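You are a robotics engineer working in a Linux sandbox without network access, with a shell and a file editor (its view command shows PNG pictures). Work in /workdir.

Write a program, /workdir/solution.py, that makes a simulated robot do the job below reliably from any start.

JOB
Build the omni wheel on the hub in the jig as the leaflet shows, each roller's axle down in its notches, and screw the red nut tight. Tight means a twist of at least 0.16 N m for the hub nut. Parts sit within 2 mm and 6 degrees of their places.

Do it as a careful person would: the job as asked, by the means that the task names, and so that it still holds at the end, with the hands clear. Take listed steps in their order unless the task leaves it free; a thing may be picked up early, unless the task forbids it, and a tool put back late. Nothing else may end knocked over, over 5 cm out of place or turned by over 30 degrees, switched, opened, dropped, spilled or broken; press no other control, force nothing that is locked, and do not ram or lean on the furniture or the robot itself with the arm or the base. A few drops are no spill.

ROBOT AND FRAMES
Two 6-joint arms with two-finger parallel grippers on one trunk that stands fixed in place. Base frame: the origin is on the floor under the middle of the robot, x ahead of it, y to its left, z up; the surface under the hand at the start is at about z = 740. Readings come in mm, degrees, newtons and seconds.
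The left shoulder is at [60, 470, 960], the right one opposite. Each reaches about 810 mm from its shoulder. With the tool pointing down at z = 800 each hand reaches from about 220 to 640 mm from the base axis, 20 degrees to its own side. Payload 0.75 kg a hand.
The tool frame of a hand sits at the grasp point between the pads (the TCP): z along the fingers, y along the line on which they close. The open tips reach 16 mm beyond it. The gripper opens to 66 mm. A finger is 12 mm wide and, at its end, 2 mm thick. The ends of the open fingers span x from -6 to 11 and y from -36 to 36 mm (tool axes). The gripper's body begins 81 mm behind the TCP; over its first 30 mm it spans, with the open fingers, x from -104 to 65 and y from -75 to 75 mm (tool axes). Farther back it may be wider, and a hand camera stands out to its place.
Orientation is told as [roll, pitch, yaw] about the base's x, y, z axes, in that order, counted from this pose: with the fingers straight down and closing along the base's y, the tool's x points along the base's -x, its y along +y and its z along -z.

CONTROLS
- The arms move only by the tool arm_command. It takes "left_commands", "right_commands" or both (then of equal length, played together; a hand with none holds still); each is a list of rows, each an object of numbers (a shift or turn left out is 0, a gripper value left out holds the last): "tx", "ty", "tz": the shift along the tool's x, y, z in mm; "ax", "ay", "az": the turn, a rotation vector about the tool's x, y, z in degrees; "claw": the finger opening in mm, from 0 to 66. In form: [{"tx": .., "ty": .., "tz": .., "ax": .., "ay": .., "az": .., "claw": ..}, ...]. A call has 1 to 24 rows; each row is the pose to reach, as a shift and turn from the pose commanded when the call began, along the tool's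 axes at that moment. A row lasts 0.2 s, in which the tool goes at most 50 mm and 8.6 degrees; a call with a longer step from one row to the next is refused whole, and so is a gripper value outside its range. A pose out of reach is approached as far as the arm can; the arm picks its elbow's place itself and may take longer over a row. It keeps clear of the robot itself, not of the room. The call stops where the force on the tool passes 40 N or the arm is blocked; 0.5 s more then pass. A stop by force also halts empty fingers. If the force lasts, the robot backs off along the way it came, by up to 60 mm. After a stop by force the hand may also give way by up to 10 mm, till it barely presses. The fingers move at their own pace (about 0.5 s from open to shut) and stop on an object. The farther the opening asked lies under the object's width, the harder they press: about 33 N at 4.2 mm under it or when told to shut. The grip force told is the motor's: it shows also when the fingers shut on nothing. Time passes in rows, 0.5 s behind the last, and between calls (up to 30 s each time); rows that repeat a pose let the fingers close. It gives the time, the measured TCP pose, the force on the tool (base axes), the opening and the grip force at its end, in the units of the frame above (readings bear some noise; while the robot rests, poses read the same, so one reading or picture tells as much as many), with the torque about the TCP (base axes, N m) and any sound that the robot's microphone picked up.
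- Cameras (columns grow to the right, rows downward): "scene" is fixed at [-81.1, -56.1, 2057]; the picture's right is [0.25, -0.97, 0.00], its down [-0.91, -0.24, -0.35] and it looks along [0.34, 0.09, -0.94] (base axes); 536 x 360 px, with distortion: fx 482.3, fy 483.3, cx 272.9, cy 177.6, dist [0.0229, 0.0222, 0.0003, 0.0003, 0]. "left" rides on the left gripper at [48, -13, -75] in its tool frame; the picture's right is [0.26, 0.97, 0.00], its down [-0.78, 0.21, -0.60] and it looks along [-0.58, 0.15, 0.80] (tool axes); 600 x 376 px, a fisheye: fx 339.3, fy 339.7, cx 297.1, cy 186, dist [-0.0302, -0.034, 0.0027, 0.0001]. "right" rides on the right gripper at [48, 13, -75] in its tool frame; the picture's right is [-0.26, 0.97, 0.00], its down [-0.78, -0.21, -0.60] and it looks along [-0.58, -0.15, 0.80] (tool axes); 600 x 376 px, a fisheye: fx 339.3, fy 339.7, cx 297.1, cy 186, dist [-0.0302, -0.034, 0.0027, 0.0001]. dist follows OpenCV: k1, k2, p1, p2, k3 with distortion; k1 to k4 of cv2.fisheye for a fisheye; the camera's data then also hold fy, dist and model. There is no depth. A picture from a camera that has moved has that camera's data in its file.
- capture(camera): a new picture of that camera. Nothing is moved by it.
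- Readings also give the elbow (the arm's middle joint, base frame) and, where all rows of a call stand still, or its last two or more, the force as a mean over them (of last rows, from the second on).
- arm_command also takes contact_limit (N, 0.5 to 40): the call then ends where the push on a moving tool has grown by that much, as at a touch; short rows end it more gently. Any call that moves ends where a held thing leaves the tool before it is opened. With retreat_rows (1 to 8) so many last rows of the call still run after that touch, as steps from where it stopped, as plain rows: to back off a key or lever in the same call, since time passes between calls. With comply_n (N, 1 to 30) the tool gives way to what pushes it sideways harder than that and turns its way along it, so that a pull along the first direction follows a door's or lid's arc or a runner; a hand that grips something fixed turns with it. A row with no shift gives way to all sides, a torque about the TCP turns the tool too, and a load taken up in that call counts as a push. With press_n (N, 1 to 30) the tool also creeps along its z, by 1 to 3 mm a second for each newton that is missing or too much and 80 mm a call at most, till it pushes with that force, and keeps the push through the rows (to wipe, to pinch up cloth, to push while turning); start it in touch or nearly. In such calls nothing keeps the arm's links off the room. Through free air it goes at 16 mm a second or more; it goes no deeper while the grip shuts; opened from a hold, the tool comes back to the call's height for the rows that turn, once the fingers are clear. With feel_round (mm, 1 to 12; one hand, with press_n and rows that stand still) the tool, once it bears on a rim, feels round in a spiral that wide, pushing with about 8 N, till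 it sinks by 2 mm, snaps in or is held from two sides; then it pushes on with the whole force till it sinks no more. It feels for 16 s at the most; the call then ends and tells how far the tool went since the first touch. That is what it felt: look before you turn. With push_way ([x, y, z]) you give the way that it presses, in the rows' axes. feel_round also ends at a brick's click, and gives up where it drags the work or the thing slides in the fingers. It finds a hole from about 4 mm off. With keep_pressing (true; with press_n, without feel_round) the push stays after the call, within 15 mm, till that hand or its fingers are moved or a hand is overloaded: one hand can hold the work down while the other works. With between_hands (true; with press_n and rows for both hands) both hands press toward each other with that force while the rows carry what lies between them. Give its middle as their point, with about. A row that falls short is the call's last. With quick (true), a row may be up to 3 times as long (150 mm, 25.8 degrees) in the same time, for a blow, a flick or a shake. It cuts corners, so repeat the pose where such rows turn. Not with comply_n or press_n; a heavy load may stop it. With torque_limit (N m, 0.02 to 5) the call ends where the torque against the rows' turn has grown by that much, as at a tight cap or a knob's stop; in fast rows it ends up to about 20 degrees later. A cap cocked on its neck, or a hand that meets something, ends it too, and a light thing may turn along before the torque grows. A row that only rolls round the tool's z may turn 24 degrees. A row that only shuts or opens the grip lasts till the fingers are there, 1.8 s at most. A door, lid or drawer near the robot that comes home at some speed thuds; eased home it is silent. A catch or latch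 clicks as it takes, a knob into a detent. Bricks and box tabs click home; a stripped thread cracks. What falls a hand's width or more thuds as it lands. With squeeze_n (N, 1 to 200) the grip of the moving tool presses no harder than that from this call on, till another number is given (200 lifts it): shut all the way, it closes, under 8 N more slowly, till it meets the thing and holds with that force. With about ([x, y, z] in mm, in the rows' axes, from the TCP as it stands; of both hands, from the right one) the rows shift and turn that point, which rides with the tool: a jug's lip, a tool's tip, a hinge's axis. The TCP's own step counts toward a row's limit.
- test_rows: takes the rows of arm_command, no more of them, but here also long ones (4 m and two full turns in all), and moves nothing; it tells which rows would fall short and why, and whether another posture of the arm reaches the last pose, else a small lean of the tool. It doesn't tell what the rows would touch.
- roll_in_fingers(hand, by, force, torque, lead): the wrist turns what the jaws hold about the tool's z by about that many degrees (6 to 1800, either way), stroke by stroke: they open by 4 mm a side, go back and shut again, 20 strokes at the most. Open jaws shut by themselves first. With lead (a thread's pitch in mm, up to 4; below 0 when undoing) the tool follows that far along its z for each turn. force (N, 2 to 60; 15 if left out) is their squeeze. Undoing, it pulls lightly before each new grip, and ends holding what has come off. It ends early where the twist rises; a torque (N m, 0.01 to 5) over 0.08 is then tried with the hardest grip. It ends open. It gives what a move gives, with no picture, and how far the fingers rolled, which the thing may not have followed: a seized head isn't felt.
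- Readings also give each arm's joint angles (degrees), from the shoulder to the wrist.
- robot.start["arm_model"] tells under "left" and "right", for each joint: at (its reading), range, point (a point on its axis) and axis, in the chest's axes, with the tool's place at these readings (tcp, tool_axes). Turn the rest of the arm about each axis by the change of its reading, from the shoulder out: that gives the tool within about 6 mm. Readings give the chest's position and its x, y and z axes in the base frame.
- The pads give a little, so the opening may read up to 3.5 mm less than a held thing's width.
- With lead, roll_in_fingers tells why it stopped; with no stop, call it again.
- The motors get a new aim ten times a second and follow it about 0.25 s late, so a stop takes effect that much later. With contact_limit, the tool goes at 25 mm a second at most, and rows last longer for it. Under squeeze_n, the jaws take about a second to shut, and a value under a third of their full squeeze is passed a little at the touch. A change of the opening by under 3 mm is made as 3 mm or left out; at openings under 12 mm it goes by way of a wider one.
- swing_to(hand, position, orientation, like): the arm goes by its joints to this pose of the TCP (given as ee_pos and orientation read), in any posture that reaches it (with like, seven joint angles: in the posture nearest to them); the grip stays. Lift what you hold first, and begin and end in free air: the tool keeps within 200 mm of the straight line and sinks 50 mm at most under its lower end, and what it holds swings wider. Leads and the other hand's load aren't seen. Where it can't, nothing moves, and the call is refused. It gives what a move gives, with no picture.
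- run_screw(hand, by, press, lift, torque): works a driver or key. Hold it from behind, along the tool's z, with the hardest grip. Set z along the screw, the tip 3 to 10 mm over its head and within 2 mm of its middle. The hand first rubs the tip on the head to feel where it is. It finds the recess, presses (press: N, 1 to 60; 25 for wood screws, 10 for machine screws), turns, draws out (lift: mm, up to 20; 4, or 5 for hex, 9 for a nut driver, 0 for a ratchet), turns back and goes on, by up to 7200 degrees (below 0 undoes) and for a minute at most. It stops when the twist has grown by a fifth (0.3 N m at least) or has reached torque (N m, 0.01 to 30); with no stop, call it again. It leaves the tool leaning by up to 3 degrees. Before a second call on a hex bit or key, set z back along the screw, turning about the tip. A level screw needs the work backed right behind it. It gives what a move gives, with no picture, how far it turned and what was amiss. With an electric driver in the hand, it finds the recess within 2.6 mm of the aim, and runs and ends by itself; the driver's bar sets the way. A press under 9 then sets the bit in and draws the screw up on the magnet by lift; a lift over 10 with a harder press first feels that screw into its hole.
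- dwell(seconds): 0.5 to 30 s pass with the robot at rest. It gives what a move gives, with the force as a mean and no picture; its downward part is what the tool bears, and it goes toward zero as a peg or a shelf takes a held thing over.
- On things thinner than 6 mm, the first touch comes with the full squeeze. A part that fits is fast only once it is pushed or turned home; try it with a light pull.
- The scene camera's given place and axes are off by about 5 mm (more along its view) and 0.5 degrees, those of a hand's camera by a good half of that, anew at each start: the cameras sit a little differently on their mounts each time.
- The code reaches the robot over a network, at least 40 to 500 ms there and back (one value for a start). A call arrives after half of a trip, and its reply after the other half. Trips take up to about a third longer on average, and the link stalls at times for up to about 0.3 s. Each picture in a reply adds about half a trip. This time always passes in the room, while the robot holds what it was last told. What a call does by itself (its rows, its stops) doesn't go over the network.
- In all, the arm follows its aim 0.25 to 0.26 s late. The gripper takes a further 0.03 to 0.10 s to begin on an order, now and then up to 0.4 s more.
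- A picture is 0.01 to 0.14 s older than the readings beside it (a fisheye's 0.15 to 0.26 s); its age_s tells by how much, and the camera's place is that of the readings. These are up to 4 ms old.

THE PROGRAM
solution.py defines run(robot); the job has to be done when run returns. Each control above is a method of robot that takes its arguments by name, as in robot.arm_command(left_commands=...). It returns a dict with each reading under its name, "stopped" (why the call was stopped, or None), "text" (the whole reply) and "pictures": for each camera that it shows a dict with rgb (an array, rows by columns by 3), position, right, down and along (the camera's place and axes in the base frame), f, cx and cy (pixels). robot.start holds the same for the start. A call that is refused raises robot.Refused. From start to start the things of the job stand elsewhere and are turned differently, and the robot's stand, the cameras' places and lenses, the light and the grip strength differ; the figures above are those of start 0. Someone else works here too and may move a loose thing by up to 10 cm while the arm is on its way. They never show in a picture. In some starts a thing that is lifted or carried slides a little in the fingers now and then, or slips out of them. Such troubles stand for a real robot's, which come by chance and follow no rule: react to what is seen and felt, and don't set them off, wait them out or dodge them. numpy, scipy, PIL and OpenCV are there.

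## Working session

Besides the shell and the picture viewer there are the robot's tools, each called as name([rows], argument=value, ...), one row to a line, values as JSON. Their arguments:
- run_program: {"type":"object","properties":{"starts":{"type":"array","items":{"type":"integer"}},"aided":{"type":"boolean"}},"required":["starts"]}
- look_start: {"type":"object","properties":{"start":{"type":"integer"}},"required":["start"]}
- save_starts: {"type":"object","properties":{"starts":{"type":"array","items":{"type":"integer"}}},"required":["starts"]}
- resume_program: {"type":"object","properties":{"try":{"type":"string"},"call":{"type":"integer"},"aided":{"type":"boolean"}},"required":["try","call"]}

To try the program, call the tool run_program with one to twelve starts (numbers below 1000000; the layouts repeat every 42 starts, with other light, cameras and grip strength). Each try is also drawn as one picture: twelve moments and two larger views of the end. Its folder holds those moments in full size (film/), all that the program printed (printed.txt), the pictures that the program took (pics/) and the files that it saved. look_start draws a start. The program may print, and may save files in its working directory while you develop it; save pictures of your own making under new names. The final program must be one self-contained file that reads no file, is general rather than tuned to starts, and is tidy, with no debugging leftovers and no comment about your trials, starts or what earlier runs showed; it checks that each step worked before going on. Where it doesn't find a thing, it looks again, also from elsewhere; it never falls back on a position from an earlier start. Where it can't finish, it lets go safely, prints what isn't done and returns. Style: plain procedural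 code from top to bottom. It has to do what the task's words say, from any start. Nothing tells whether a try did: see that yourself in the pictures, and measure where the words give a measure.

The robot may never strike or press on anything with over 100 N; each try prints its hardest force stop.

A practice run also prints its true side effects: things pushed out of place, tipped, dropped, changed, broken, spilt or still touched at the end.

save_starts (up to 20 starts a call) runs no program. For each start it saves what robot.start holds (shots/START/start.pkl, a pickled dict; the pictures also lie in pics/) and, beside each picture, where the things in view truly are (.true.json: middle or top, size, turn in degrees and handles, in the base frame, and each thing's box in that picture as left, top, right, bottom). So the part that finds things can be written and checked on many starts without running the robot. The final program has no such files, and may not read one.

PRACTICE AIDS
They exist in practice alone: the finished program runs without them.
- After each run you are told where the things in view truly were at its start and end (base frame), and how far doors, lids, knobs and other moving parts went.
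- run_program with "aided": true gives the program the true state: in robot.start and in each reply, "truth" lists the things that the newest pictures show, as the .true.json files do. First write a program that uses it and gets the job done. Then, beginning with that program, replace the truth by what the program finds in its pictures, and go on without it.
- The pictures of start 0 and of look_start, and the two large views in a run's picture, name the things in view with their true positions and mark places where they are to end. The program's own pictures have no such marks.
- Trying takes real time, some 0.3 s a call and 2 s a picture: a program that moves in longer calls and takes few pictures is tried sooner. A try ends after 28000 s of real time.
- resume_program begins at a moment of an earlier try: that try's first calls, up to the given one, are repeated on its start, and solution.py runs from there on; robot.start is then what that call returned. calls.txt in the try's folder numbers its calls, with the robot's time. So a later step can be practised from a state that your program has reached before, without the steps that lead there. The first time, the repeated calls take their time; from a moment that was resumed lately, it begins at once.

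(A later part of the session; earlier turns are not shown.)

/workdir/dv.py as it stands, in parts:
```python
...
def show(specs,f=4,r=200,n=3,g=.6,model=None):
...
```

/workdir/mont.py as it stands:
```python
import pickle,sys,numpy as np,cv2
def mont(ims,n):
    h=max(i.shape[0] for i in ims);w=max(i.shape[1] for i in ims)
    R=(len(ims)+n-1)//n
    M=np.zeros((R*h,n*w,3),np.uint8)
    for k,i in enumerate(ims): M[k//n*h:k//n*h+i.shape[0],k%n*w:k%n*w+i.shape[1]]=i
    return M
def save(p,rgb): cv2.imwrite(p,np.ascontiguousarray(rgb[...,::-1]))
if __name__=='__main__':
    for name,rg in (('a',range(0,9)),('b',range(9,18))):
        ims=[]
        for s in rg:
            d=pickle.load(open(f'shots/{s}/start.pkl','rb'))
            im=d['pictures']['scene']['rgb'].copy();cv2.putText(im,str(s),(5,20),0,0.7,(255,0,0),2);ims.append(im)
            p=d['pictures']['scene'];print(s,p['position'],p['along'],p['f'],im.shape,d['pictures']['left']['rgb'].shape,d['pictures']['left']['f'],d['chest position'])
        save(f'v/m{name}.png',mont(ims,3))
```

```bash
cd /workdir && cat src/g_look.py
```

```text
# ------------------------------------------------------------------ looking with the hands' cameras

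def make_thing(model, frame, doubts=0):
    """A thing on the table; doubts counts the reasons to try the other parts of its kind first."""
    return SimpleNamespace(model=model, pose=frame, measured=False, fitted=False, doubts=doubts, moves=0, give=0.0)


def loose(model=None):
    return [thing for thing in job.things if not thing.fitted and model in (None, thing.model)]


def forget(thing):
    job.things = [other for other in job.things if other is not thing]


def in_the_way(thing):
    """The solids of the things that may hide part of this one."""
    near = [other for other in job.things if other is not thing and other.measured
            and norm(other.pose[:3, 3] - thing.pose[:3, 3]) < 130]
    return [body for other in near for body in solids_at(other.pose, other.model.solids)]


def look(hand):
    arm = job.arms[hand]
    picture = job.robot.capture(camera=hand)["pictures"][hand]
    arm.reading = camera_pose(picture) @ inv(arm.told_mount)
    tool = tool_now(hand)
    if arm.held:
        arm.held.pose = tool @ arm.in_hand
    return make_view(picture, tool @ arm.mount, solids_at(tool, finger_solids(arm.opening + 3 * bool(arm.held))))


def recalibrate(hand, view, change):
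    """Moves the arm's true pose, with its view and its load, by a change in the base frame."""
    arm = job.arms[hand]
    tool = change @ tool_now(hand)
    arm.turn, arm.offset = change[:3, :3] @ arm.turn, tool[:3, 3] - arm.reading[:3, 3]
    view.camera, view.blockers = change @ view.camera, solids_at(change, view.blockers)
    if arm.held:
        arm.held.pose = tool @ arm.in_hand


def find_fingers(hand, view):
    """Learns how the camera really sits on the hand from where it sees the fingers."""
    arm, tool = job.arms[hand], tool_now(hand)
    view.blockers = []
    seen = search(view, finger_edges(arm.opening), [tool], grid(*[spread(7, 1)] * 3), [], (5, 5, 5, 0.2, 0.2, 0.2))
    if seen.share > 0.5:
        arm.mount = inv(seen.pose) @ view.camera
    view.camera, view.blockers = tool @ arm.mount, solids_at(tool, finger_solids(arm.opening))


def find_near(view, thing, reach, yaws=(0,)):
    """Looks for the thing within reach of where it is believed to be, but not at another's place; gives its pose or None."""
    model, blockers = thing.model, in_the_way(thing)
    shifts = grid(spread(reach, 2), spread(reach, 2), spread(min(reach, 16), 8))
    for other in job.things:
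        if other.model is model and other is not thing:
            shifts = shifts[norm((thing.pose[:3, 3] + shifts - other.pose[:3, 3])[:, :2], axis=1) > 17]
    if not len(shifts):
        return None
    seen = search(view, model, [turned(thing.pose, UP * yaw) for yaw in yaws], shifts, blockers, model.doubt,
                  tries=4 if reach > 6 else 1, blur=2.0 if reach > 6 else 1.2)
    if model is ROLLER and seen.count and thing.pose[2, 3] < TABLE + FLANGE_TOP:
        seen = confirm_roller(view, seen, thing.pose[2, 3], blockers)
    return seen.pose if seen.share > model.least_share and seen.count > 18 else None


def sight_wheel(hand, view, reach):
    """Corrects the arm's true pose by the newest plate of the wheel, or by the bare hub."""
    seen = find_near(view, job.top, reach) if view else None
    if seen is not None:
        recalibrate(hand, view, job.top.pose @ inv(seen))
        job.arms[hand].at_wheel = job.arms[hand].turn, job.arms[hand].offset
    return seen is not None


def measure(hand, view, thing, reach):
    """Measures a loose thing, and takes the arm's height from the surface that it lies on."""
    arm = job.arms[hand]
    seen = find_near(view, thing, reach, (0,) if thing.measured else thing.model.yaws)
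    thing.measured = seen is not None and abs(arm.offset[2] + (thing.pose - seen)[2, 3] - arm.at_wheel[1][2]) < 16
    if thing.measured:
        rise = UP * (thing.pose - seen)[2, 3]
        recalibrate(hand, view, shift(rise))
        thing.pose = shift(rise) @ seen
    return thing.measured


def measure_in_hand(hand, view):
    """Measures how the hand holds its load, if that has clearly changed; tells whether the load was seen."""
    arm = job.arms[hand]
    thing, blockers = arm.held, in_the_way(arm.held)
    kept = fit(view, thing.model, thing.pose, blockers, (0.001,) * 6, (2,))
    for reach, tilts, blur in ((2, [0], 1.2), (8, spread(16, 8), 2.0)):
        seen = search(view, thing.model, thing.pose @ inv(arm.in_hand) @ shift(TIPS) @ spin("y", tilts) @ shift(-TIPS) @ arm.in_hand,
                      grid(*[spread(reach, 2)] * 3), blockers, thing.model.doubt_in_hand, tries=1 + reach // 3, blur=blur)
        if seen.share > 0.48 and seen.count > 1.1 * kept.count + 3:
            thing.pose, arm.in_hand = seen.pose, inv(tool_now(hand)) @ seen.pose
            return True
        if kept.share > 0.35 and seen.count < 1.5 * kept.count:
            return True
    return False


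def go_and_look(place, distance, hands=HANDS):
    """Views the place with the hand that has the easier way there; gives the hand and its view."""
    for extra in (0, 40, 80, 130):
        options = [(*viewpoint(hand, place, distance + extra), hand) for hand in hands]
        cost, tool, hand = min(options, key=lambda option: option[0] + job.arms[option[2]].parked)
        if cost < 12:
            use(hand)
            travel(hand, tool, 50)
            return hand, look(hand)
    return None, None


def scene_view():
    for hand in HANDS:
        park(hand)
    picture = job.robot.capture(camera="scene")["pictures"]["scene"]
    return make_view(picture, camera_pose(picture))


def far_from_hub(place):
    return norm((place - job.hub.pose[:3, 3])[:2]) > 340


def behind_wheel(place, eye):
    wheel = solids_at(job.hub.pose, [prism(circle(64, 16), FLANGE_TOP, STUD_TOP)])
    return job.top is not job.hub and hidden(place[None], eye, wheel, 0)[0]


def note_spots(spots, eye):
    """Adds the spotted parts that are neither known already nor part of the wheel."""
    for model, place in spots:
        known = any(norm(thing.pose[:2, 3] - place[:2]) < 22 for thing in loose(model))
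        rejections = sum(norm(other - place) < 24 for other in job.rejected)
        if not known and rejections < 3 and not behind_wheel(place, eye):
            job.things.append(make_thing(model, shift(place), rejections + 1.5 * far_from_hub(place)))


def survey():
    """Maps the table anew with the scene camera; parts that are still in place keep their measured poses."""
    view = scene_view()
    job.area = map_table(view)
    spots, eye = spot_parts(view, job.area), view.camera[:3, 3]
    for thing in loose():
        spotted = any(model is thing.model and norm(thing.pose[:2, 3] - place[:2]) < 20 for model, place in spots)
        if not (thing.measured and (spotted or behind_wheel(thing.pose[:3, 3], eye))):
            forget(thing)
    note_spots(spots, eye)


def sweep_table(model):
    """Looks over the table with the hands' cameras until one spots a part of this kind."""
    for step in ((60, 0), (100, 200), (100, -200), (-120, 200), (-120, -200), (-120, 0)):
        hand, view = go_and_look(np.r_[job.hub.pose[:2, 3] + step, TABLE], 170)
        if hand:
            note_spots([spot for spot in spot_parts(view, job.area) if spot[0] is model], view.camera[:3, 3])
        if loose(model):
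            return


def find_hub():
    """Finds the hub with the scene camera, and learns each arm's true pose from seeing it up close."""
    for _ in range(2):
        view = scene_view()
        job.area = map_table(view)
        for frame in spot_hubs(view, job.area):
            job.hub = job.top = make_thing(HUB, frame)
            job.hub.measured = job.hub.fitted = True
            job.things = [job.hub]
            nearer = sorted(HANDS, key=lambda hand: norm(frame[:3, 3] - SHOULDERS[hand]))
            if all(calibrate(hand) for hand in nearer):
                return
    raise Trouble("the hub was not found")


def calibrate(hand):
    hub = job.hub
    hand, view = go_and_look(hub.pose[:3, 3] + 45 * UP, 90, [hand])
    if not hand:
        return False
    find_fingers(hand, view)
    seen = find_near(view, hub, 44, np.add.outer((0, 90), spread(8, 4)).ravel())
    if seen is None:
        return False
    if abs(turn_between(hub.pose, seen)[2]) > 45:
        hub.pose = hub.pose @ spin("z", 90)
    recalibrate(hand, view, hub.pose @ inv(seen))
    hand, view = go_and_look(hub.pose[:3, 3] + 45 * UP, 60, [hand])
    return bool(hand) and sight_wheel(hand, view, 16)


def examine(thing, distance):
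    """Measures a part that the scene camera spotted, and its neighbours; a part that is not there is forgotten."""
    for arm in job.arms.values():
        arm.turn, arm.offset = arm.at_wheel
    hand, view = go_and_look(thing.pose[:3, 3], distance + 70 * far_from_hub(thing.pose[:3, 3]))
    if not (hand and measure(hand, view, thing, 30)):
        job.rejected.append(thing.pose[:3, 3])
        forget(thing)
        return False
    for other in loose():
        if not other.measured and norm(other.pose[:2, 3] - thing.pose[:2, 3]) < 95:
            seen = find_near(view, other, 22, other.model.yaws)
            if seen is not None and abs(seen[2, 3] - other.pose[2, 3]) < 5:
                other.pose, other.measured = shift(UP * (other.pose[2, 3] - seen[2, 3])) @ seen, True
    return True


def seek_on_wheel(hand, view, thing):
    """Notes where on the wheel a part has fallen, to take it first; one that is not there is forgotten."""
    thing.fitted, thing.doubts = False, -1
    thing.pose = find_near(view, thing, 44, thing.model.yaws) if sight_wheel(hand, view, 16) else None
    thing.measured = thing.pose is not None
    if not thing.measured:
        forget(thing)
    return thing.measured


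def search_wheel(model):
    """Looks over the wheel for a loose part of this kind; gives the part or None."""
    for place in placed(job.top.pose, level(circle(35, 3), 10 + model.lift)) if job.top is not job.hub else ():
        hand, view = go_and_look(place, 70)
        job.things.append(make_thing(model, shift(place)))
        if seek_on_wheel(hand, view, job.things[-1]):
            return job.things[-1]
    return None


def locate(model):
    """A loose part of this kind that a hand's camera has measured."""
    for attempt in range(14):
        if attempt or not any(thing.measured or thing.doubts < 1 for thing in loose(model)):
            survey()
        if not loose(model):
            sweep_table(model)
        thing = min(loose(model), key=lambda thing: thing.doubts, default=None)
        if thing and (thing.measured or examine(thing, model.viewing + 25 * (attempt % 2))):
            return thing
        fallen = (not thing or norm((thing.pose - job.hub.pose)[:2, 3]) < 80) and search_wheel(model)
        if fallen:
            return fallen
        if not thing:
            break
    raise Trouble("no loose %s was found" % model.name)
```

```bash
cd /workdir && cat src/h_handle.py src/i_nut.py src/j_job.py
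```

```text
# ------------------------------------------------------------------ taking and putting

def holding(hand):
    """Tells whether the hand still has its load; a lost one has to be found again, under the hand at first."""
    arm, thing = job.arms[hand], job.arms[hand].held
    if thing and arm.opening < 17:
        place = lead_point(hand)
        thing.pose, thing.measured = shift((*place[:2], floor_under(place) + thing.model.lift)), False
        arm.held = None
    return arm.held is not None


def backed(tool, distance):
    return tool @ shift((0, 0, -distance))


def take(thing, plan):
    """Takes the thing as planned and lifts it a little; tells whether the hand has it."""
    hand, model = plan.hand, thing.model
    arm, grasp = job.arms[hand], model.grasps[plan.grasp]
    use(hand)
    thing.pose = plan.pick @ inv(grasp)
    for attempt in range(3):
        before = thing.pose
        if not travel(hand, backed(before @ grasp, 30 if attempt else 36), plan.opening):
            thing.measured, thing.doubts = False, thing.doubts + 1
            return False
        if not measure(hand, look(hand), thing, 20) or norm(turn_between(thing.pose @ grasp, plan.pick)) > 12:
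            return False
        if norm((thing.pose - before)[:3, 3]) < 4 and norm(turn_between(thing.pose, before)) < 3:
            break
    tool = thing.pose @ grasp
    glide(hand, placed(tool, TIPS), tool[:3, 2], 8, stride=6)
    if abs(glide(hand, placed(tool, TIPS), tool[:3, 2], 0.3, stride=3, steer=0.3)) < 3:
        set_claw(hand, 0, squeeze_n=12)
    if abs(arm.opening - model.widths[plan.grasp] + 1) > 4.5:
        set_claw(hand, plan.opening)
        move_straight(hand, -30 * tool[:3, 2])
        thing.measured = False
        return False
    arm.held, arm.in_hand, arm.source = thing, inv(tool_now(hand)) @ thing.pose, thing.pose
    arm.in_hand[1, 3] = 0
    move_straight(hand, 25 * UP)
    if holding(hand):
        measure_in_hand(hand, look(hand))
    return holding(hand)


def let_go(hand):
    """Opens the fingers as widely as there is room for, and lifts them off the thing."""
    arm, tool = job.arms[hand], tool_now(hand)
    thing, openings = arm.held, arm.opening + 1 + SPARES
    thing.pose = tool @ arm.in_hand
    rooms = [clearance(tool[None], gripper_points(opening), solids_around(thing, thing.pose), 2)[0] for opening in openings]
    set_claw(hand, openings[np.argmax(rooms + 0.15 * SPARES)])
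    arm.held = None
    move_straight(hand, 32 * UP)


def tool_for(hand, frame):
    """The cost and the tool's pose for putting the hand's load at frame."""
    arm = job.arms[hand]
    costs, tools = place_options(hand, arm.held, frame, inv(arm.in_hand)[None])
    return costs[0], tools[0]


def put_down(hand, choice=None):
    """Lays the hand's load on the table: at the chosen pose, else at a free spot, else where it was taken."""
    arm, thing = job.arms[hand], job.arms[hand].held
    frame, (cost, tool) = choice, tool_for(hand, choice) if choice is not None else (np.inf, None)
    if not np.isfinite(cost):
        frame, (cost, tool) = min(((spot, tool_for(hand, spot)) for spot in free_spots(thing)),
                                  key=lambda option: option[1][0], default=(None, (np.inf, None)))
    if not np.isfinite(cost):
        frame, tool = arm.source, arm.source @ inv(arm.in_hand)
    travel(hand, shift(UP * 18) @ tool)
    if holding(hand):
        glide(hand, frame[:3, 3], -UP, -14, stride=4, push=4)
    if holding(hand):
        let_go(hand)
        thing.pose = shift(np.r_[thing.pose[:2, 3], frame[2, 3]])
        thing.measured, thing.moves = False, thing.moves + 1


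def watch_load(hand, reach=4):
    """Takes a look at the wheel and at the load; tells whether both were seen."""
    if not holding(hand):
        return False
    view = look(hand)
    return all([sight_wheel(hand, view, reach), measure_in_hand(hand, view)])


def hover(hand, frame, height):
    """Brings the load to this height over frame, and straightens it there; tells whether it is there."""
    arm = job.arms[hand]
    axis = arm.held.model.axis
    arm.turn, arm.offset = arm.at_wheel
    for attempt in range(5):
        travel(hand, shift(UP * (height + 12 * (attempt == 0))) @ frame @ inv(arm.in_hand))
        seen = watch_load(hand, 20 if attempt == 0 else 8)
        if not arm.held:
            return False
        askew = np.degrees(norm(np.cross(arm.held.pose[:3, axis], frame[:3, axis])))
        if seen and attempt and norm((arm.held.pose - frame)[:2, 3]) < 3.5 and askew < 1.5 + 0.5 * attempt:
            return True
    return False


def line_up(hand, seat, height, play):
    """Lowers the load to this height over its seat, and steers it to within the play along the seat's x and y."""
    glide(hand, seat[:3, 3], -UP, height + 1, stride=4, steer=0.7)
    for _ in range(7):
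        watch_load(hand)
        error = placed(inv(seat), lead_point(hand))
        if not job.arms[hand].held or (abs(error[:2]) < play).all() and error[2] < height + 2.5:
            break
        nudge(hand, seat[:3, :3] @ (-0.7 * error[0], -0.7 * error[1], 0.6 * (height - error[2])))
    return holding(hand)


def seat_roller(roller, plan):
    """Lowers the roller into its pocket; tells whether its axle is then down in the notches."""
    hand, seat = plan.hand, plan.seat.pose
    for _ in range(4):
        cost, tool = tool_for(hand, seat)
        if not (np.isfinite(cost) and hover(hand, tool @ job.arms[hand].in_hand, 28) and line_up(hand, seat, 15.5, (1.6, 0.7))):
            return False
        for height in (9.5, 2):
            glide(hand, seat[:3, 3], -UP, height, stride=3, steer=0.4, push=3)
            watch_load(hand)
            radial, _, short = placed(inv(seat), lead_point(hand))
            if not holding(hand) or short > height + 3.2:
                break
        if not holding(hand):
            return False
        if short < 5.5 and abs(radial) < 2.5:
            let_go(hand)
            return check_roller(hand, look(hand), roller, seat)
        move_straight(hand, (30 - short) * UP)
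        if not holding(hand):
            return False
    return False


def roller_in_seat(view, roller, seat):
    """Tells whether the view shows the barrel in this seat, and steel, not the blue floor, in its notches."""
    roller.pose = seat
    blockers, steel = in_the_way(roller), []
    for side in (1, -1):
        points = placed(seat, grid([0], side * np.linspace(13, 15.7, 4), [1]))
        points = in_sight(view, points, blockers + solids_at(seat, ROLLER.solids[1:]))
        if len(points) > 1:
            colours = sampled(view.smooth, project(view, points + spread(0.8, 0.8)[:, None, None] * seat[:3, 0])).mean(1)
            steel.append((colours[:, 0] > 0.7 * colours[:, 2]).any())
    seen = fit(view, FLANKS, seat, blockers, (1, 0.01, 0.2, 0.01, 0.01, 0.2), (4, 3, 2, 2))
    least_count, least_share = (8, 0.4) if steel else (20, 0.8)
    return all(steel) and seen.count >= least_count and seen.share > least_share and norm((seen.pose - seat)[:3, 3]) < 1.3


def check_roller(hand, view, roller, seat):
    """Looks, if need be from several places, whether the roller is in its seat; if not, notes where it is."""
    for distance in (45, 70, None):
        roller.fitted = sight_wheel(hand, view, 12) and roller_in_seat(view, roller, seat)
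        if roller.fitted:
            return True
        if distance:
            hand, view = go_and_look(seat[:3, 3], distance)
    roller.pose = shift(UP * 6) @ seat
    seek_on_wheel(hand, view, roller)
    return False


def rehearse(plan):
    """Sights the wheel with the empty hand in the posture in which the plate will hide it."""
    use(plan.hand)
    arm = job.arms[plan.hand]
    arm.turn, arm.offset = arm.at_wheel
    rise = job.hub.pose[2, 3] + SHANK_TOP - plan.seat.pose[2, 3]
    for height, reach in ((45, 20), (12, 8)):
        travel(plan.hand, shift(UP * (rise + height)) @ plan.place, 56)
        if not sight_wheel(plan.hand, look(plan.hand), reach):
            return False
    return True


def seat_plate(plate, plan):
    """Lowers the plate over the stud onto the square shank; tells whether it then lies flat on its seat."""
    hand, seat = plan.hand, plan.seat.pose
    arm = job.arms[hand]
    frame = plan.place @ inv(plate.model.grasps[plan.grasp])
    shank_top = job.hub.pose[2, 3] + SHANK_TOP - seat[2, 3]
    arm.turn, arm.offset = arm.at_wheel
    for attempt in range(4):
        travel(hand, shift(UP * (shank_top + 24)) @ frame @ inv(arm.in_hand))
        if not holding(hand) or not measure_in_hand(hand, look(hand)):
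            return False
        if norm(turn_between(plate.pose, frame)) < 1 + 0.3 * attempt and norm((plate.pose - frame)[:2, 3]) < 3:
            break
    glide(hand, seat[:3, 3], -UP, shank_top + 0.5)
    short = glide(hand, seat[:3, 3], -UP, 0.5, steer=0, push=12)
    if not holding(hand):
        return False
    if short > shank_top - 6:
        move_straight(hand, (shank_top + 24 - short) * UP)
        return False
    let_go(hand)
    plate.pose, plate.fitted, job.top = frame, True, plate
    for _ in range(3):
        if plate_is_down(hand, plate):
            return True
        press_plate(hand, plan)
    raise Trouble("the %s sticks on the hub" % plate.model.name)


def plate_is_down(hand, plate):
    """Measures how far the hub stands out of the plate."""
    for distance in (60, 85):
        _, view = go_and_look(job.hub.pose[:3, 3] + 45 * UP, distance, [hand])
        if sight_wheel(hand, view, 16):
            seen = search(view, HUB_TOP, [job.hub.pose], grid([0], [0], spread(10, 1)), solids_at(plate.pose, plate.model.solids),
                          (0.02, 0.02, 5, 0.01, 0.01, 0.5), tries=1, blur=1.2)
            if seen.share > 0.45 and abs((seen.pose - job.hub.pose)[2, 3]) < 1.4:
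                return True
    return False


def press_plate(hand, plan):
    """Presses the plate down with the open finger tips, beside its boss."""
    travel(hand, shift(UP * 30) @ plan.place, 48)
    glide(hand, placed(plan.place, TIPS), -UP, -12, push=12)
    move_straight(hand, 32 * UP)


def bring(model, frames, seat_it):
    """Brings a part of this kind to one of the frames and seats it; gives the part."""
    for _ in range(12):
        thing = locate(model)
        plan = plan_move(thing, [make_seat(thing, frame) for frame in frames])
        if not np.isfinite(plan.cost):
            thing.doubts, thing.give = thing.doubts + 0.4, thing.give + 3
            survey()
        elif (not plan.seat or model not in (NOTCHED, STAR) or rehearse(plan)) and take(thing, plan):
            if plan.seat and seat_it(thing, plan):
                return thing
            if holding(plan.hand):
                put_down(plan.hand, None if plan.seat else plan.spot)
    raise Trouble("the %s would not go into place" % model.name)


# ------------------------------------------------------------------ the nut

PITCH = 1.5
TWIST = 0.24  # N m at which the nut counts as tight, with a good margin


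def turn_nut(hand, stroke):
    """Turns the held nut along the stroke and lets go; tells whether the twist stopped it."""
    set_claw(hand, 0, squeeze_n=200)
    drops = 1 + PITCH * STROKE_STEP * np.arange(len(stroke)) / 360
    follow(hand, (shift(-drops[:, None] * UP) @ stroke)[1:], torque_limit=TWIST)
    stopped = "torque" in job.arms[hand].stopped
    set_claw(hand, 50)
    job.arms[hand].held = None
    move_straight(hand, 20 * UP)
    return stopped


def sight_nut(hand, nut, seat):
    """Measures how high the nut stands on the stud; tells whether it is there."""
    view = look(hand)
    if not sight_wheel(hand, view, 12):
        return False
    seen = search(view, NUT, [nut.pose], grid([0], [0], spread(6, 1)), [], (0.3, 0.3, 5, 1, 1, 0.01), tries=1, blur=1.2)
    if seen.share > 0.5 and norm((seen.pose - seat)[:2, 3]) < 1.5:
        nut.pose = shift(UP * (seen.pose - seat)[2, 3]) @ seat
        return True
    return False


def start_nut(nut, plan):
    """Sets the nut on the stud and gives it a first turn; tells whether it got that far."""
    hand, seat = plan.hand, plan.seat.pose
    arm = job.arms[hand]
    stud_top = job.hub.pose[2, 3] + STUD_TOP - seat[2, 3]
    arm.turn, arm.offset = arm.at_wheel
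    for _ in range(4):
        costs, (stroke,) = stroke_options(hand, shift(UP * (stud_top - 3.5)) @ seat, inv(arm.in_hand)[None])
        if not (holding(hand) and np.isfinite(costs[0])):
            return False
        if hover(hand, stroke[0] @ arm.in_hand, 16) and line_up(hand, seat, stud_top + 2, (0.8, 0.8)):
            glide(hand, seat[:3, 3], -UP, stud_top - 8, stride=1.5, steer=0.4, push=2)
            watch_load(hand)
            short = (lead_point(hand) - seat[:3, 3])[2]
            if holding(hand) and norm((arm.held.pose - seat)[:2, 3]) < 1.5 and short < stud_top - 1.5:
                nut.pose = shift(UP * short) @ seat
                turn_nut(hand, stroke)
                return True
            move_straight(hand, 18 * UP)
    return False


def screw_nut(nut, seat):
    """Screws the nut down on its seat until the twist stops two strokes in a row; tells whether it stayed on the stud.

    Near the seat the strokes are short, so that fingers that slip on the tight nut stay on it.
    """
    stops, strokes_at_seat = [], 0
    for _ in range(60):
        options = {hand: stroke_options(hand, nut.pose, NUT.grasps) for hand in HANDS}
        hand = min(HANDS, key=lambda hand: options[hand][0].min() + job.arms[hand].parked)
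        arm, (costs, strokes) = job.arms[hand], options[hand]
        stroke = inv(nut.pose) @ strokes[costs.argmin()]
        use(hand)
        arm.turn, arm.offset = arm.at_wheel
        for height in (18, 35, None):
            if not height:
                return False
            travel(hand, shift(UP * height) @ nut.pose @ stroke[0], 50)
            if sight_nut(hand, nut, seat):
                break
        gap = max((nut.pose - seat)[2, 3], 0)
        if gap < 1 and (stops[-2:] == [True] * 2 or strokes_at_seat > 9 and any(stops[-5:])):
            return True
        if stops[-5:] == [True] * 5 or strokes_at_seat > 14:
            break
        stroke = nut.pose @ stroke[:int((90 + 240 * gap / PITCH * (True not in stops[-3:])) / STROKE_STEP)]
        if abs(glide(hand, placed(stroke[0], TIPS), -UP, 0.5, stride=4)) < 3:
            stops.append(turn_nut(hand, stroke))
            strokes_at_seat += gap < 1
        else:
            move_straight(hand, 20 * UP)
    raise Trouble("the nut would not screw down tight")


# ------------------------------------------------------------------ the job

def prepare(robot):
    job.robot, job.things, job.fixtures, job.rejected = robot, [], [], []
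    job.arms = {hand: SimpleNamespace(turn=np.eye(3), offset=np.zeros(3), sway=0, parked=True, held=None) for hand in HANDS}
    note_readings(robot.start)
    for hand, arm in job.arms.items():
        arm.told_mount = arm.mount = inv(arm.reading) @ camera_pose(robot.start["pictures"][hand])
    for hand in HANDS:
        swing(hand, park_pose(hand))
    find_hub()
    survey()


def pockets(plate):
    return plate.pose @ spin("z", np.arange(0, 360, 45)) @ shift(SEAT)


def fetch_from_behind_hub(roller):
    """Moves the roller to a better place if the wheel is going to put it out of reach."""
    wheel = make_thing(NOTCHED, job.hub.pose @ shift(UP * FLANGE_TOP))
    wheel.measured = wheel.fitted = True
    for _ in range(3):
        if not (roller.measured or examine(roller, ROLLER.viewing)):
            return
        picks = {hand: grasp_options(hand, roller, roller.pose) for hand in HANDS}
        job.things.append(wheel)
        later = min(grasp_options(hand, roller, roller.pose)[0].min() for hand in HANDS)
        hindered = later > 4 + min(costs.min() for costs, _, _ in picks.values())
        plan = hindered and plan_relay(roller, picks, [make_seat(roller, frame) for frame in pockets(wheel)])
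        forget(wheel)
        if not (plan and np.isfinite(plan.cost)):
            return
        if take(roller, plan):
            put_down(plan.hand, plan.spot)
            return


def mount_notched_plate():
    for roller in loose(ROLLER):
        place = roller.pose[:3, 3]
        if norm(place - job.hub.pose[:3, 3]) < 160 and min(norm((place - SHOULDERS[hand])[:2]) for hand in HANDS) > 650:
            fetch_from_behind_hub(roller)
    bring(NOTCHED, [job.hub.pose @ shift(UP * FLANGE_TOP)], seat_plate)


def fitted_rollers():
    return [thing for thing in job.things if thing.fitted and thing.model is ROLLER]


def mount_roller():
    empty = [seat for seat in pockets(job.top) if all(norm(seat - roller.pose) > 10 for roller in fitted_rollers())]
    bring(ROLLER, empty, seat_roller)


def inspect_rollers():
    """Looks the wheel over; tells whether all eight rollers are down in their notches."""
    hand, view = go_and_look(job.top.pose[:3, 3], 85)
    seen = sight_wheel(hand, view, 16)
    for roller in [roller for roller in fitted_rollers() if not (seen and roller_in_seat(view, roller, roller.pose))]:
        check_roller(*go_and_look(roller.pose[:3, 3], 50), roller, roller.pose)
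    return len(fitted_rollers()) == 8


def mount_rollers():
    for _ in range(14):
        if len(fitted_rollers()) == 8 and inspect_rollers():
            return
        mount_roller()
    raise Trouble("the rollers would not stay in their notches")


def mount_star_plate():
    bring(STAR, [job.top.pose @ shift(UP * NOTCHED_HEIGHT)], seat_plate)


def mount_nut():
    seat = job.top.pose @ shift(UP * STAR_HEIGHT)
    for _ in range(3):
        nut = bring(NUT, [seat], start_nut)
        if screw_nut(nut, seat):
            return
        nut.pose = shift(UP * -8) @ seat
        seek_on_wheel(*go_and_look(seat[:3, 3], 70), nut)
    raise Trouble("the nut would not stay on the stud")


def clear_hands():
    """Lays down what the hands still hold and parks them."""
    for hand in HANDS:
        if holding(hand):
            put_down(hand)
        park(hand)


def run(robot):
    steps = [("the notched plate", mount_notched_plate), ("the rollers", mount_rollers),
             ("the star plate", mount_star_plate), ("the nut", mount_nut)]
    try:
        prepare(robot)
        while steps:
            steps[0][1]()
            steps.pop(0)
        print("The wheel is built and its nut is tight.")
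    except (Trouble, robot.Refused) as trouble:
        print("Stopped: %s. Not done: %s." % (trouble, ", ".join(name for name, _ in steps)))
    try:
        clear_hands()
    except robot.Refused as refusal:
        print("The hands could not be cleared: %s." % refusal)
```

```bash
cd /workdir && cat src/z_dev.py extra.py; cat dv.py; cat e27.py; cat e28.py; cat t3.py; cat t6.py; cat rep.py
```

```text
# ---- development wrapper
import pickle,sys,time,traceback,types,os,base64
np.set_printoptions(suppress=True,linewidth=200,precision=1)
MODELS={m.name:m for m in (HUB,NOTCHED,STAR,NUT,ROLLER)}
D=SimpleNamespace(n=0,t=0,fits=[],depth=0,pic=None,moves=[],out=open('log.txt','w'),truth={})
def P(*a):
    print('%4d %5.0f '%(D.n,D.t)+' '*D.depth+' '.join(str(x) for x in a),file=D.out,flush=True)
class Rob:
    def __init__(s,r): s.r=r;s.start=r.start;s.Refused=r.Refused
    def __getattr__(s,k):
        def f(**kw):
            D.n+=1
            r=getattr(s.r,k)(**kw);D.t=r.get('time_s',D.t)
            if k=='capture':
                D.pic=(D.n,kw['camera']);D.truth[D.n]=r.get('truth')
            else:
                h=kw.get('hand') or ('left' if 'left_commands' in kw else 'right')
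                D.moves.append((D.n,k,kw,{a:b for a,b in r.items() if a not in('pictures','truth')}))
                odd=[l for l in r['text'].split('\n') if not l.startswith(('left','right','time_s','chest','stop')) and l.strip()]
                if r['stopped'] or any(w in r['text'] for w in('out of reach','thud','click','crack','sound')): P('!!',k,r['stopped'],str(odd)[:400])
            return r
        return f
def short(x):
    if isinstance(x,np.ndarray) and x.shape==(4,4): return '<%s y%.1f t%.1f>'%(x[:3,3],np.degrees(np.arctan2(x[1,0],x[0,0])),np.degrees(np.arccos(min(1,abs(x[2,2])))))
    if isinstance(x,SimpleNamespace):
        if hasattr(x,'model'): return x.model.name+(str(x.pose[:3,3].round()) if x.pose is not None else '')
        if hasattr(x,'cost'): return 'plan(%s %.1f g%d %s)'%(x.hand,x.cost,x.grasp,x.seat and short(x.seat.pose))
        return getattr(x,'name','.')
    if isinstance(x,(list,tuple)): return '['+' '.join(short(y) for y in x[:2])+']' if len(x)<3 else '[%d]'%len(x)
    if isinstance(x,float): return '%.1f'%x
    return getattr(x,'__name__',None) or (str(x) if np.size(x)<4 else '..')
def wrap(name,pre=True):
    f=globals()[name]
    def g(*a,**k):
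        if pre: P(name,*map(short,a))
        D.depth+=1
        try: r=f(*a,**k)
        finally: D.depth-=1
        if not pre: P(name,*map(short,a),'->',short(r))
        elif r is not None: P('->',short(r))
        return r
    globals()[name]=g
_search=search
def search(view,model,guesses,shifts,blockers,doubt,**k):
    r=_search(view,model,guesses,shifts,blockers,doubt,**k)
    if D.pic[1]!='scene':
        g=min(guesses,key=lambda g:norm(turn_between(g,r.pose)));e=inv(g)@r.pose
        P('fit',model.name,'#%d'%D.pic[0],r.count,'%.2f'%r.share,'d',r.pose[:3,3]-g[:3,3],'own',e[:3,3],'rot',turn_between(np.eye(4),e))
        D.fits.append(dict(pic=D.pic,lens={a:b for a,b in view.lens.items() if a!='rgb'},camera=view.camera,vb=view.blockers,blockers=[(p.astype(np.float32),c[:0]) for p,c in blockers],model=model.name,guess=g,pose=r.pose,share=r.share,count=r.count,doubt=doubt))
    return r
_nudge=nudge
def nudge(hand,step):
    a=tool_now(hand);r=_nudge(hand,step);b=tool_now(hand)
    P('nudge',step,'got',(b-a)[:3,3],'F',job.arms[hand].force[2],'off',(inv(D.seat)@b@job.arms[hand].in_hand)[:3,3] if getattr(D,'seat',None) is not None and job.arms[hand].held else '');return r
_travel=travel
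def travel(hand,goal,*a,**k):
    r=_travel(hand,goal,*a,**k);b=tool_now(hand)
    P('travel',hand,short(goal),'err',(b-goal)[:3,3],turn_between(goal,b),'j',joints_for(hand,job.arms[hand].reading).round(),r);return r
for n in WRAP_PRE: wrap(n)
for n in WRAP_POST: wrap(n,False)
class Pk(pickle.Pickler):
    def persistent_id(s,o):
        if o is job.robot: return 'robot'
        for k,m in MODELS.items():
            if o is m: return k
class Un(pickle.Unpickler):
    def persistent_load(s,k): return MODELS.get(k)
def checkpoint(k):
    with open('ck%d.pkl'%k,'wb') as f: Pk(f).dump((D.n,vars(job)))
    P('=== checkpoint',k);print('ck',k,'call',D.n,'t',round(D.t))
def restore(robot,data):
    import io,zlib
    D.n,v=Un(io.BytesIO(zlib.decompress(base64.b64decode(data)))).load();vars(job).update(v);job.robot=robot
def dev_run(robot,body):
    try: body(Rob(robot))
    except Exception: P(traceback.format_exc());print(traceback.format_exc()[-700:])
    finally: pickle.dump((D.fits,D.moves,D.truth),open('log.pkl','wb'))
_sr=seat_roller
def seat_roller(roller,plan):
    D.seat=plan.seat.pose
    try: return _sr(roller,plan)
    finally: D.seat=None
_lg=let_go
def let_go(hand,*a):
    arm=job.arms[hand]
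    if getattr(D,'seat',None) is not None:
        v=look(hand);sight_wheel(hand,v,4);e=inv(D.seat)@arm.held.pose
        P('RELEASE',e[:3,3],'axle',np.degrees(e[[0,2],1]),'inhand',arm.in_hand[:3,3])
    return _lg(hand,*a)
# development helpers
import pickle,glob,cv2,numpy as np,sys,time
from mont import mont,save
np.set_printoptions(suppress=True,linewidth=200,precision=2)
exec(''.join(open(f).read() for f in sorted(glob.glob('/workdir/src/[a-y]_*.py'))))
def draw(view,model,frame,blockers=(),f=2,im=None,col=(255,0,0),g=.6):
    if im is None: im=cv2.resize(((view.rgb/255.)**g*255).astype(np.uint8),None,fx=f,fy=f,interpolation=cv2.INTER_CUBIC)
    for u in visible_edges(view,model,frame,list(blockers))[1]: cv2.circle(im,tuple(np.round(((u+.5)*f-.5)*8).astype(int)),7,col,-1,cv2.LINE_AA,3)
    return im
def crop(im,view,P,f,r):
    u=(project(view,np.array(P,float))*f).astype(int);im=np.pad(im,((999,999),(999,999),(0,0)));return im[u[1]-r+999:u[1]+r+999,u[0]-r+999:u[0]+r+999]
def drawsolids(im,view,solids,f,col=(0,255,0)):
    for _,c in solids:
        P=np.vstack([np.linspace(a,b,6) for a in c[:12] for b in c[:12]]);cv2.polylines(im,[cv2.convexHull((project(view,P)*f).astype(np.int32))],True,col,1)
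MODELS={m.name:m for m in (HUB,NOTCHED,STAR,NUT,ROLLER)}
CAPS={}
def load(run):
    run=glob.glob('/workdir/runs/'+run)[0]
    L=pickle.load(open(run+'/log.pkl','rb'));CAPS[run]=L[2];return (run,*L)
def getview(run,F,fits):
    n,c=F['pic']
    pics=sorted((p for p in glob.glob(run+'/pics/*.png') if '/000_' not in p),key=lambda p:int(p.split('/')[-1].split('_')[0]))
    caps=sorted(CAPS[run]);p=pics[len(pics)-len(caps)+caps.index(n)]
    lens=dict(F['lens'],rgb=cv2.imread(p)[...,::-1].copy());return make_view(lens,F['camera'],F['vb'])
def show(specs,f=4,r=200,n=3,g=.6,model=None):
    ims=[]
    for run,k in specs:
        run,fits,_,_=load(run);Fs=[F for F in fits if F['pic'][0]==k and F['model'] in MODELS]
        v=getview(run,Fs[0],fits);im=None
        for F in Fs:
            v.camera=F['camera'];v.blockers=F['vb'];im=draw(v,MODELS[F['model']],F['pose'],F['blockers'],f,im,g=g,col=(255,0,0) if F['model']=='roller' else (0,255,0))
        im=crop(im,v,F['pose'][:3,3],f,r).copy() if r else im
        cv2.putText(im,run[-10:]+' #%d'%k,(5,15),0,.5,(255,255,0),1);ims.append(im)
    save('v/a.png',mont(ims,n))
def replay(run):
    """yields (n,hand,aim,reading,kw,reply)"""
    run,f,moves,t=load(run);aims={};out=[]
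    for n,k,kw,r in moves:
        h=kw.get('hand') or ('left' if 'left_commands' in kw else 'right')
        rd=pose(Rotation.from_euler('xyz',r[h+'_orientation'],degrees=True).as_matrix()@FINGERS_DOWN,r[h+'_ee_pos'])
        if k=='swing_to': aims[h]=pose(Rotation.from_euler('xyz',kw['orientation'],degrees=True).as_matrix()@FINGERS_DOWN,kw['position'])
        elif k=='arm_command' and h in aims:
            w=kw[h+'_commands'][-1];aims[h]=aims[h]@pose(Rotation.from_rotvec([w['ax'],w['ay'],w['az']],degrees=True).as_matrix(),[w['tx'],w['ty'],w['tz']])
        if h in aims: out.append((n,h,aims[h],rd,kw,r))
    return out
def table(run,a,b):
    last=None
    for n,h,aim,rd,kw,r in replay(run):
        if a<=n<=b:
            ja,jr=joints_for(h,aim),joints_for(h,rd)
            if last: print(n,len(kw.get(h+'_commands',[])),'dAim',(aim-last[0])[:3,3].round(1),'dRd',(rd-last[1])[:3,3].round(1),'dja',(ja-last[2])[[0,1,2,4]],'djr',(jr-last[3])[[0,1,2,4]],'off',(jr-ja)[[0,1,2,4]],'Fz',r[h+'_force'][2])
            else: print(h,jr)
            last=aim,rd,ja,jr
from dv import *
rows=[]
for r in sorted(glob.glob('runs/02[2-5]*')):
    if not glob.glob(r+'/log.pkl'): continue
    run,fits,moves,truth=load(r[5:])
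    try: hub=[t for n in sorted(truth) if truth[n] for t in truth[n] if t['name']=='wheel hub'][0]['centre'];off=np.array(hub[:2])-[F for F in fits if F['model']=='hub'][0]['guess'][:2,3]
    except: continue
    for F in fits:
        if F['doubt'][0]!=15 or F['model']!='roller' or F['guess'][2,3]>765 or F['count']<10: continue
        T=[t for t in truth[F['pic'][0]] or [] if t['name']=='rubber roller' and t['centre'][2]<770]
        c=np.array([t['centre'][:2] for t in T]).reshape(-1,2)
        D=norm(c-F['pose'][:2,3]-off,axis=1);d=D.min() if len(c) else 999
        v=getview(run,F,fits);B=F['blockers']
        ye=lambda p:(np.degrees(np.arctan2(p[1,0],p[0,0]))-T[D.argmin()]['yaw']+90)%180-90 if d<22 else 0
        s=confirm_roller(v,SimpleNamespace(**F),F['guess'][2,3],B)
        rows.append((run[-11:],F['pic'][0],d,F['share'],F['pose'][2,3]-F['guess'][2,3],ye(F['pose']),axle_contrast(v,F['pose'],B),axle_contrast(v,turned(F['pose'],UP*90),B),s.share,s.pose[2,3]-F['guess'][2,3],ye(s.pose),axle_contrast(v,s.pose,B)))
A=np.array([r[2:] for r in rows]);g=(A[:,0]<22)&(A[:,1]>.9)
print(g.sum());print(np.percentile(A[g],[0,2,10,50,90,98,100],axis=0))
for r in rows:
    if (r[2]<22 and (min(r[3],r[8])<.8 or max(abs(r[5]),abs(r[10]))>12)) or (r[2]>=22 and r[8]>.6): print(r[:2],np.array(r[2:]))
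from dv import *
for r,k in (('025_start17',437),('025_start17',419),('025_start17',402),('025_start17',381),('024_start9',249)):
    run,fits,moves,truth=load(r);F=[F for F in fits if F['pic'][0]==k and F['model']=='roller'][-1]
    view=getview(run,F,fits);B=F['blockers'];first=SimpleNamespace(**F);height=F['guess'][2,3];print(r,k,F['count'])
    sight = first.pose[:3, 3] - view.camera[:3, 3]
    for picture in (view, bleached(view)):
        for yaw, rise in grid((0, 90), (-8, 0, 8)):
            start = shift(sight * (height + rise - first.pose[2, 3]) / sight[2]) @ first.pose
            s=search(picture, ROLLER, [turned(start, UP * (yaw + more)) for more in spread(30, 10)],grid(spread(5, 1), spread(5, 1), [0]), B, ROLLER.doubt, tries=1, blur=1.0)
            print('  ',yaw,rise,np.array([s.count,s.share,s.pose[2,3]-height,np.degrees(np.arctan2(s.pose[1,0],s.pose[0,0]))%180,axle_contrast(view,s.pose,B),blackness(view,s.pose,B),blackness(picture,s.pose,B)]))
from dv import *
import json
rng=np.random.default_rng(0)
def thing(m,f):
    t=make_thing(m,f);t.measured=True;return t
for s in map(int,sys.argv[1:]):
    T={}
    for c in ('scene','left','right'):
        for t in json.load(open(f'shots/{s}/pics/000_{c}.true.json'))['things']: T[(t['name'],tuple(t['centre']))]=t
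    job.arms={h:SimpleNamespace(turn=Rotation.from_rotvec(unit(rng.normal(size=3))*5,degrees=True).as_matrix(),offset=rng.normal(size=3)*6,held=None,parked=False) for h in HANDS}
    job.things=[];job.fixtures=[prism(oblong(900,900),540,740)]
    for (n,c),t in T.items():
        m={'wheel hub':HUB,'notched plate':NOTCHED,'star plate':STAR,'hub nut':NUT,'rubber roller':ROLLER}.get(n)
        if m: job.things.append(thing(m,shift((c[0],c[1],c[2] if m is ROLLER else 740))@spin('z',t['yaw'])))
        if n=='parts board': job.fixtures+=solids_at(shift((c[0],c[1],740))@spin('z',t['yaw']),[prism(oblong(65,130),-20,9)])
    hub=[t for t in job.things if t.model is HUB][0];hx,hy=hub.pose[:2,3];o=f'{s} hub {hx:.0f},{hy:.0f}: ';t0=time.time()
    def room():
        R=np.minimum(np.minimum(MAP[...,0]-(hx-220),hx+185-MAP[...,0]),np.minimum(hy+370-MAP[...,1],MAP[...,1]-(hy-380)))
        for t in job.things:
            if t.pose[2,3]<765: R=np.minimum(R,norm(MAP-t.pose[:2,3],axis=2)-{'roller':14,'nut':16}.get(t.model.name,60))
        job.room=np.minimum(R,np.maximum(abs(MAP[...,0]-hx+10)-130,abs(MAP[...,1]-hy-175)-65))
    def do(t,seats):
        global o
        for k in range(3):
            room();p=plan_move(t,seats);o+=f"{p.hand[0]}{p.cost+(p.seat.urgency if p.seat else 0):.0f}"+('>' if not p.seat else ' ')+(' [%s y%.0f d%s] '%(t.pose[:3,3].round(),np.degrees(np.arctan2(t.pose[1,0],t.pose[0,0])),[round(norm((t.pose[:3,3]-SHOULDERS[h])[:2])) for h in HANDS]) if p.cost>14 else '')
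            if p.seat: t.pose=p.seat.pose;return p.seat
            t.pose=p.spot;t.moves+=1
    g=lambda m:[t for t in job.things if t.model is m]
    b=g(NOTCHED)[0];do(b,[make_seat(b,hub.pose@shift(UP*31.8))]);o+='| '
    F=[b.pose@spin('z',45*k)@shift(SEAT) for k in range(8)];R=g(ROLLER);job.things+=(ghost:=[thing(ROLLER,f) for f in F])
    seats=[make_seat(t,t.pose) for t in ghost];job.things=job.things[:-8];pk=' '.join('/'.join('%.0f'%x.options[h][0].min() for h in HANDS) for x in seats)
    for r in R:
        x=do(r,seats);seats=[y for y in seats if y is not x]
    o+='| ';b=g(STAR)[0];do(b,[make_seat(b,hub.pose@shift(UP*46.4))]);b=g(NUT)[0];do(b,[make_seat(b,hub.pose@shift(UP*62.4))])
    print(o,'  pockets',pk,f'{time.time()-t0:.0f}s',flush=True)
from dv import *
import json
def thing(m,f):
    t=make_thing(m,f);t.measured=True;return t
def setup(s):
    T={}
    for c in ('scene','left','right'):
        for t in json.load(open(f'shots/{s}/pics/000_{c}.true.json'))['things']: T[(t['name'],tuple(t['centre']))]=t
    job.arms={h:SimpleNamespace(turn=np.eye(3),offset=np.zeros(3),held=None,parked=False) for h in HANDS}
    job.things=[];job.fixtures=[prism(oblong(900,900),540,740)]
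    for (n,c),t in T.items():
        m={'wheel hub':HUB,'notched plate':NOTCHED,'star plate':STAR,'hub nut':NUT,'rubber roller':ROLLER}.get(n)
        if m: job.things.append(thing(m,shift((c[0],c[1],c[2] if m is ROLLER else 740))@spin('z',t['yaw'])))
        if n=='parts board': job.fixtures+=solids_at(shift((c[0],c[1],740))@spin('z',t['yaw']),[prism(oblong(65,130),-20,9)])
g=lambda m:[t for t in job.things if t.model is m]
if __name__=='__main__':
  for s in map(int,sys.argv[1:]):
    setup(s);hub=g(HUB)[0];pl=g(NOTCHED)[0];R=g(ROLLER);keep=list(job.things);out=[]
    for r in R:
        row=[]
        for mode in range(3):
            job.things=list(keep);old=pl.pose
            if mode>=1: pl.pose=hub.pose@shift(UP*31.8)
            if mode==2: job.things=[t for t in keep if t.model is not ROLLER or t is r]
            row.append(min(grasp_options(h,r,r.pose)[0].min() for h in HANDS));pl.pose=old
        if max(row)>9: out.append(f"{r.pose[:2,3]} hub+{(r.pose-hub.pose)[:2,3]} d{min(norm((r.pose[:3,3]-SHOULDERS[h])[:2]) for h in HANDS):.0f} start/plate/alone {np.round(row)}")
    print(s,len(R),*out,sep='\n   ' if out else ' ')
# short report of dev runs
import sys,glob,re
for pat in sys.argv[1:]:
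  for r in sorted(glob.glob('runs/'+pat)):
    L=open(r+'/log.txt').read().split('\n');ev=[]
    stack=[]
    for l in L:
        m=re.match(r'\s*(\d+)\s+(\d+) ( *)(.*)',l)
        if not m: continue
        n,t,ind,s=m.groups();d=len(ind)
        w=s.split(' ')
        if w[0] in('take','seat_roller','seat_plate','start_nut','screw_nut','hover','examine','rehearse','plate_is_down','inspect_rollers','line_up','calibrate'): stack=[x for x in stack if x[0]<d]+[(d,w[0])]
        if s=='-> False':
            k=[x for x in stack if x[0]==d]
            ev.append('%s:%s-F'%(n,k[-1][1] if k else '?'))
        if w[0] in('put_down','press_plate','sweep_table','fetch_from_behind_hub','seek_on_wheel'): ev.append('%s:%s'%(n,w[0][:10]))
        if w[0]=='!!' and 'torque grew' not in s: ev.append('%s:!!%s'%(n,re.sub(r'arm_command |stopped in row \d+ \(\w+ hand\): |; the commanded pose is now the measured one','',s[3:])[:60]))
        m=re.match(r'glide .* 2 -> ([-\d.]+)',s)
        if m and float(m[1])>4: ev.append('%s:short%s'%(n,m[1]))
        if w[0]=='check_roller' and s.endswith('False'): ev.append(n+':check-F')
        if w[0]=='sight_nut' and s.endswith('False'): ev.append(n+':sightnut-F')
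        if w[0]=='===': ev.append('|'+w[2])
    print(r[5:],' '.join(ev), 'strokes',sum('turn_nut' in l for l in L))
```

```bash
cd /workdir && python3 e28.py 2>&1 | head -80; nproc
```

```text
025_start17 437 37
   0.0 -8.0 [37.    0.6  -2.45 79.17  0.35  0.85  0.85]
   0.0 0.0 [36.    0.58 -2.57 78.71  0.34  0.85  0.85]
   0.0 8.0 [38.    0.61 -2.31 79.02  0.34  0.85  0.85]
   90.0 -8.0 [ 39.     0.61  -0.49 170.41   1.     0.5    0.5 ]
   90.0 0.0 [ 40.     0.62  -0.07 170.45   1.     0.53   0.53]
   90.0 8.0 [ 48.     0.77  -3.42 171.88   1.     0.45   0.45]
   0.0 -8.0 [33.    0.53 -3.84 77.56  0.09  0.76  0.94]
   0.0 0.0 [36.    0.58 -1.94 78.89  0.34  0.81  0.84]
   0.0 8.0 [36.    0.58 -1.97 78.72  0.33  0.81  0.84]
   90.0 -8.0 [ 50.     0.81  -2.12 171.45   1.     0.47   0.94]
   90.0 0.0 [ 50.     0.81  -1.85 171.31   1.     0.47   0.94]
   90.0 8.0 [ 50.     0.81  -1.77 171.32   1.     0.48   0.94]
025_start17 419 41
   0.0 -8.0 [ 44.     0.69   1.37 169.93   1.     0.66   0.66]
   0.0 0.0 [ 44.     0.69   1.4  170.05   1.     0.66   0.66]
   0.0 8.0 [ 43.     0.69  -2.42 171.36   1.     0.45   0.45]
   90.0 -8.0 [38.    0.61 -2.32 78.95  0.47  0.77  0.77]
   90.0 0.0 [38.    0.61 -2.26 78.87  0.45  0.77  0.77]
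   90.0 8.0 [38.    0.61 -2.18 78.89  0.44  0.77  0.77]
   0.0 -8.0 [ 47.     0.73  -0.27 169.95   1.     0.48   0.92]
   0.0 0.0 [ 46.     0.72  -0.13 170.03   1.     0.48   0.92]
   0.0 8.0 [ 44.     0.69  -0.02 170.03   1.     0.48   0.92]
   90.0 -8.0 [38.    0.63 -3.13 78.45  0.13  0.75  0.88]
   90.0 0.0 [39.    0.63 -2.1  79.15  0.51  0.85  0.79]
   90.0 8.0 [39.    0.63 -2.13 79.08  0.49  0.85  0.79]
025_start17 402 35
   0.0 -8.0 [ 36.     0.63  -0.74 171.76   0.77   0.91   0.91]
   0.0 0.0 [ 35.     0.61  -0.67 171.45   0.77   0.91   0.91]
   0.0 8.0 [ 40.     0.65  11.52 170.53   0.48   0.41   0.41]
   90.0 -8.0 [ 37.     0.67 -14.33  82.55   0.5    0.84   0.84]
   90.0 0.0 [22.    0.39 -1.24 82.31  0.5   0.7   0.7 ]
   90.0 8.0 [25.    0.45  1.38 80.68  0.5   0.48  0.48]
   0.0 -8.0 [ 51.     0.96 -16.88 169.97   1.     0.58   0.75]
   0.0 0.0 [ 39.     0.68   0.95 171.6    0.77   0.86   0.6 ]
   0.0 8.0 [ 32.     0.63   5.59 167.85   0.54   0.59   0.33]
   90.0 -8.0 [ 36.     0.65 -13.83  82.6    0.5    0.91   0.73]
   90.0 0.0 [26.    0.54 -3.59 90.44  0.5   0.58  0.73]
   90.0 8.0 [25.    0.46  3.15 82.38  0.39  0.43  0.3 ]
025_start17 381 33
   0.0 -8.0 [30.    0.47  0.98 92.72  0.22  0.84  0.84]
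   0.0 0.0 [31.    0.48  0.92 92.61  0.21  0.84  0.84]
   0.0 8.0 [30.    0.47  7.19 92.38  0.18  0.78  0.78]
   90.0 -8.0 [ 22.     0.35 -11.04 163.72   0.6    0.77   0.77]
   90.0 0.0 [ 30.     0.48  -3.51 161.77   0.22   0.63   0.63]
   90.0 8.0 [ 31.     0.5   19.53 173.4    0.55   0.52   0.52]
   0.0 -8.0 [34.    0.53  1.26 92.97  0.23  0.84  0.91]
   0.0 0.0 [35.    0.55  1.28 93.06  0.23  0.84  0.91]
   0.0 8.0 [39.    0.61  2.2  91.13  0.19  0.69  0.7 ]
   90.0 -8.0 [ 30.     0.48  -3.79 174.19   0.58   0.69   0.68]
   90.0 0.0 [ 48.     0.77   2.03 168.61   1.     0.42   0.47]
   90.0 8.0 [ 47.     0.76   2.12 168.63   1.     0.42   0.47]
024_start9 249 15
   0.0 -8.0 [ 17.     1.    -2.67 146.65   1.     1.     1.  ]
   0.0 0.0 [ 15.     0.94   4.4  148.27   1.     0.94   0.94]
   0.0 8.0 [ 15.     0.94   9.77 148.28   1.     0.94   0.94]
   90.0 -8.0 [ 18.     0.82 -13.23  47.91   0.5    0.86   0.86]
   90.0 0.0 [17.    0.81 -6.3  48.05  0.5   0.77  0.77]
   90.0 8.0 [15.    0.75  3.38 49.61  0.5   0.84  0.84]
   0.0 -8.0 [ 17.     1.    -2.67 146.65   1.     1.     1.  ]
   0.0 0.0 [ 15.     0.94   4.4  148.27   1.     0.94   0.94]
   0.0 8.0 [ 15.     0.94   9.77 148.28   1.     0.94   0.94]
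   90.0 -8.0 [ 18.     0.82 -13.23  47.91   0.5    0.86   0.86]
   90.0 0.0 [17.    0.81 -6.3  48.05  0.5   0.77  0.77]
   90.0 8.0 [15.    0.75  3.38 49.61  0.5   0.84  0.84]
2
```

```bash
cd /workdir && python3 -c "
from dv import *
show([('025_start17',k) for k in (381,402,419,437)],f=5,r=200,n=2,g=.5)
"
```

```text
(no output)
```

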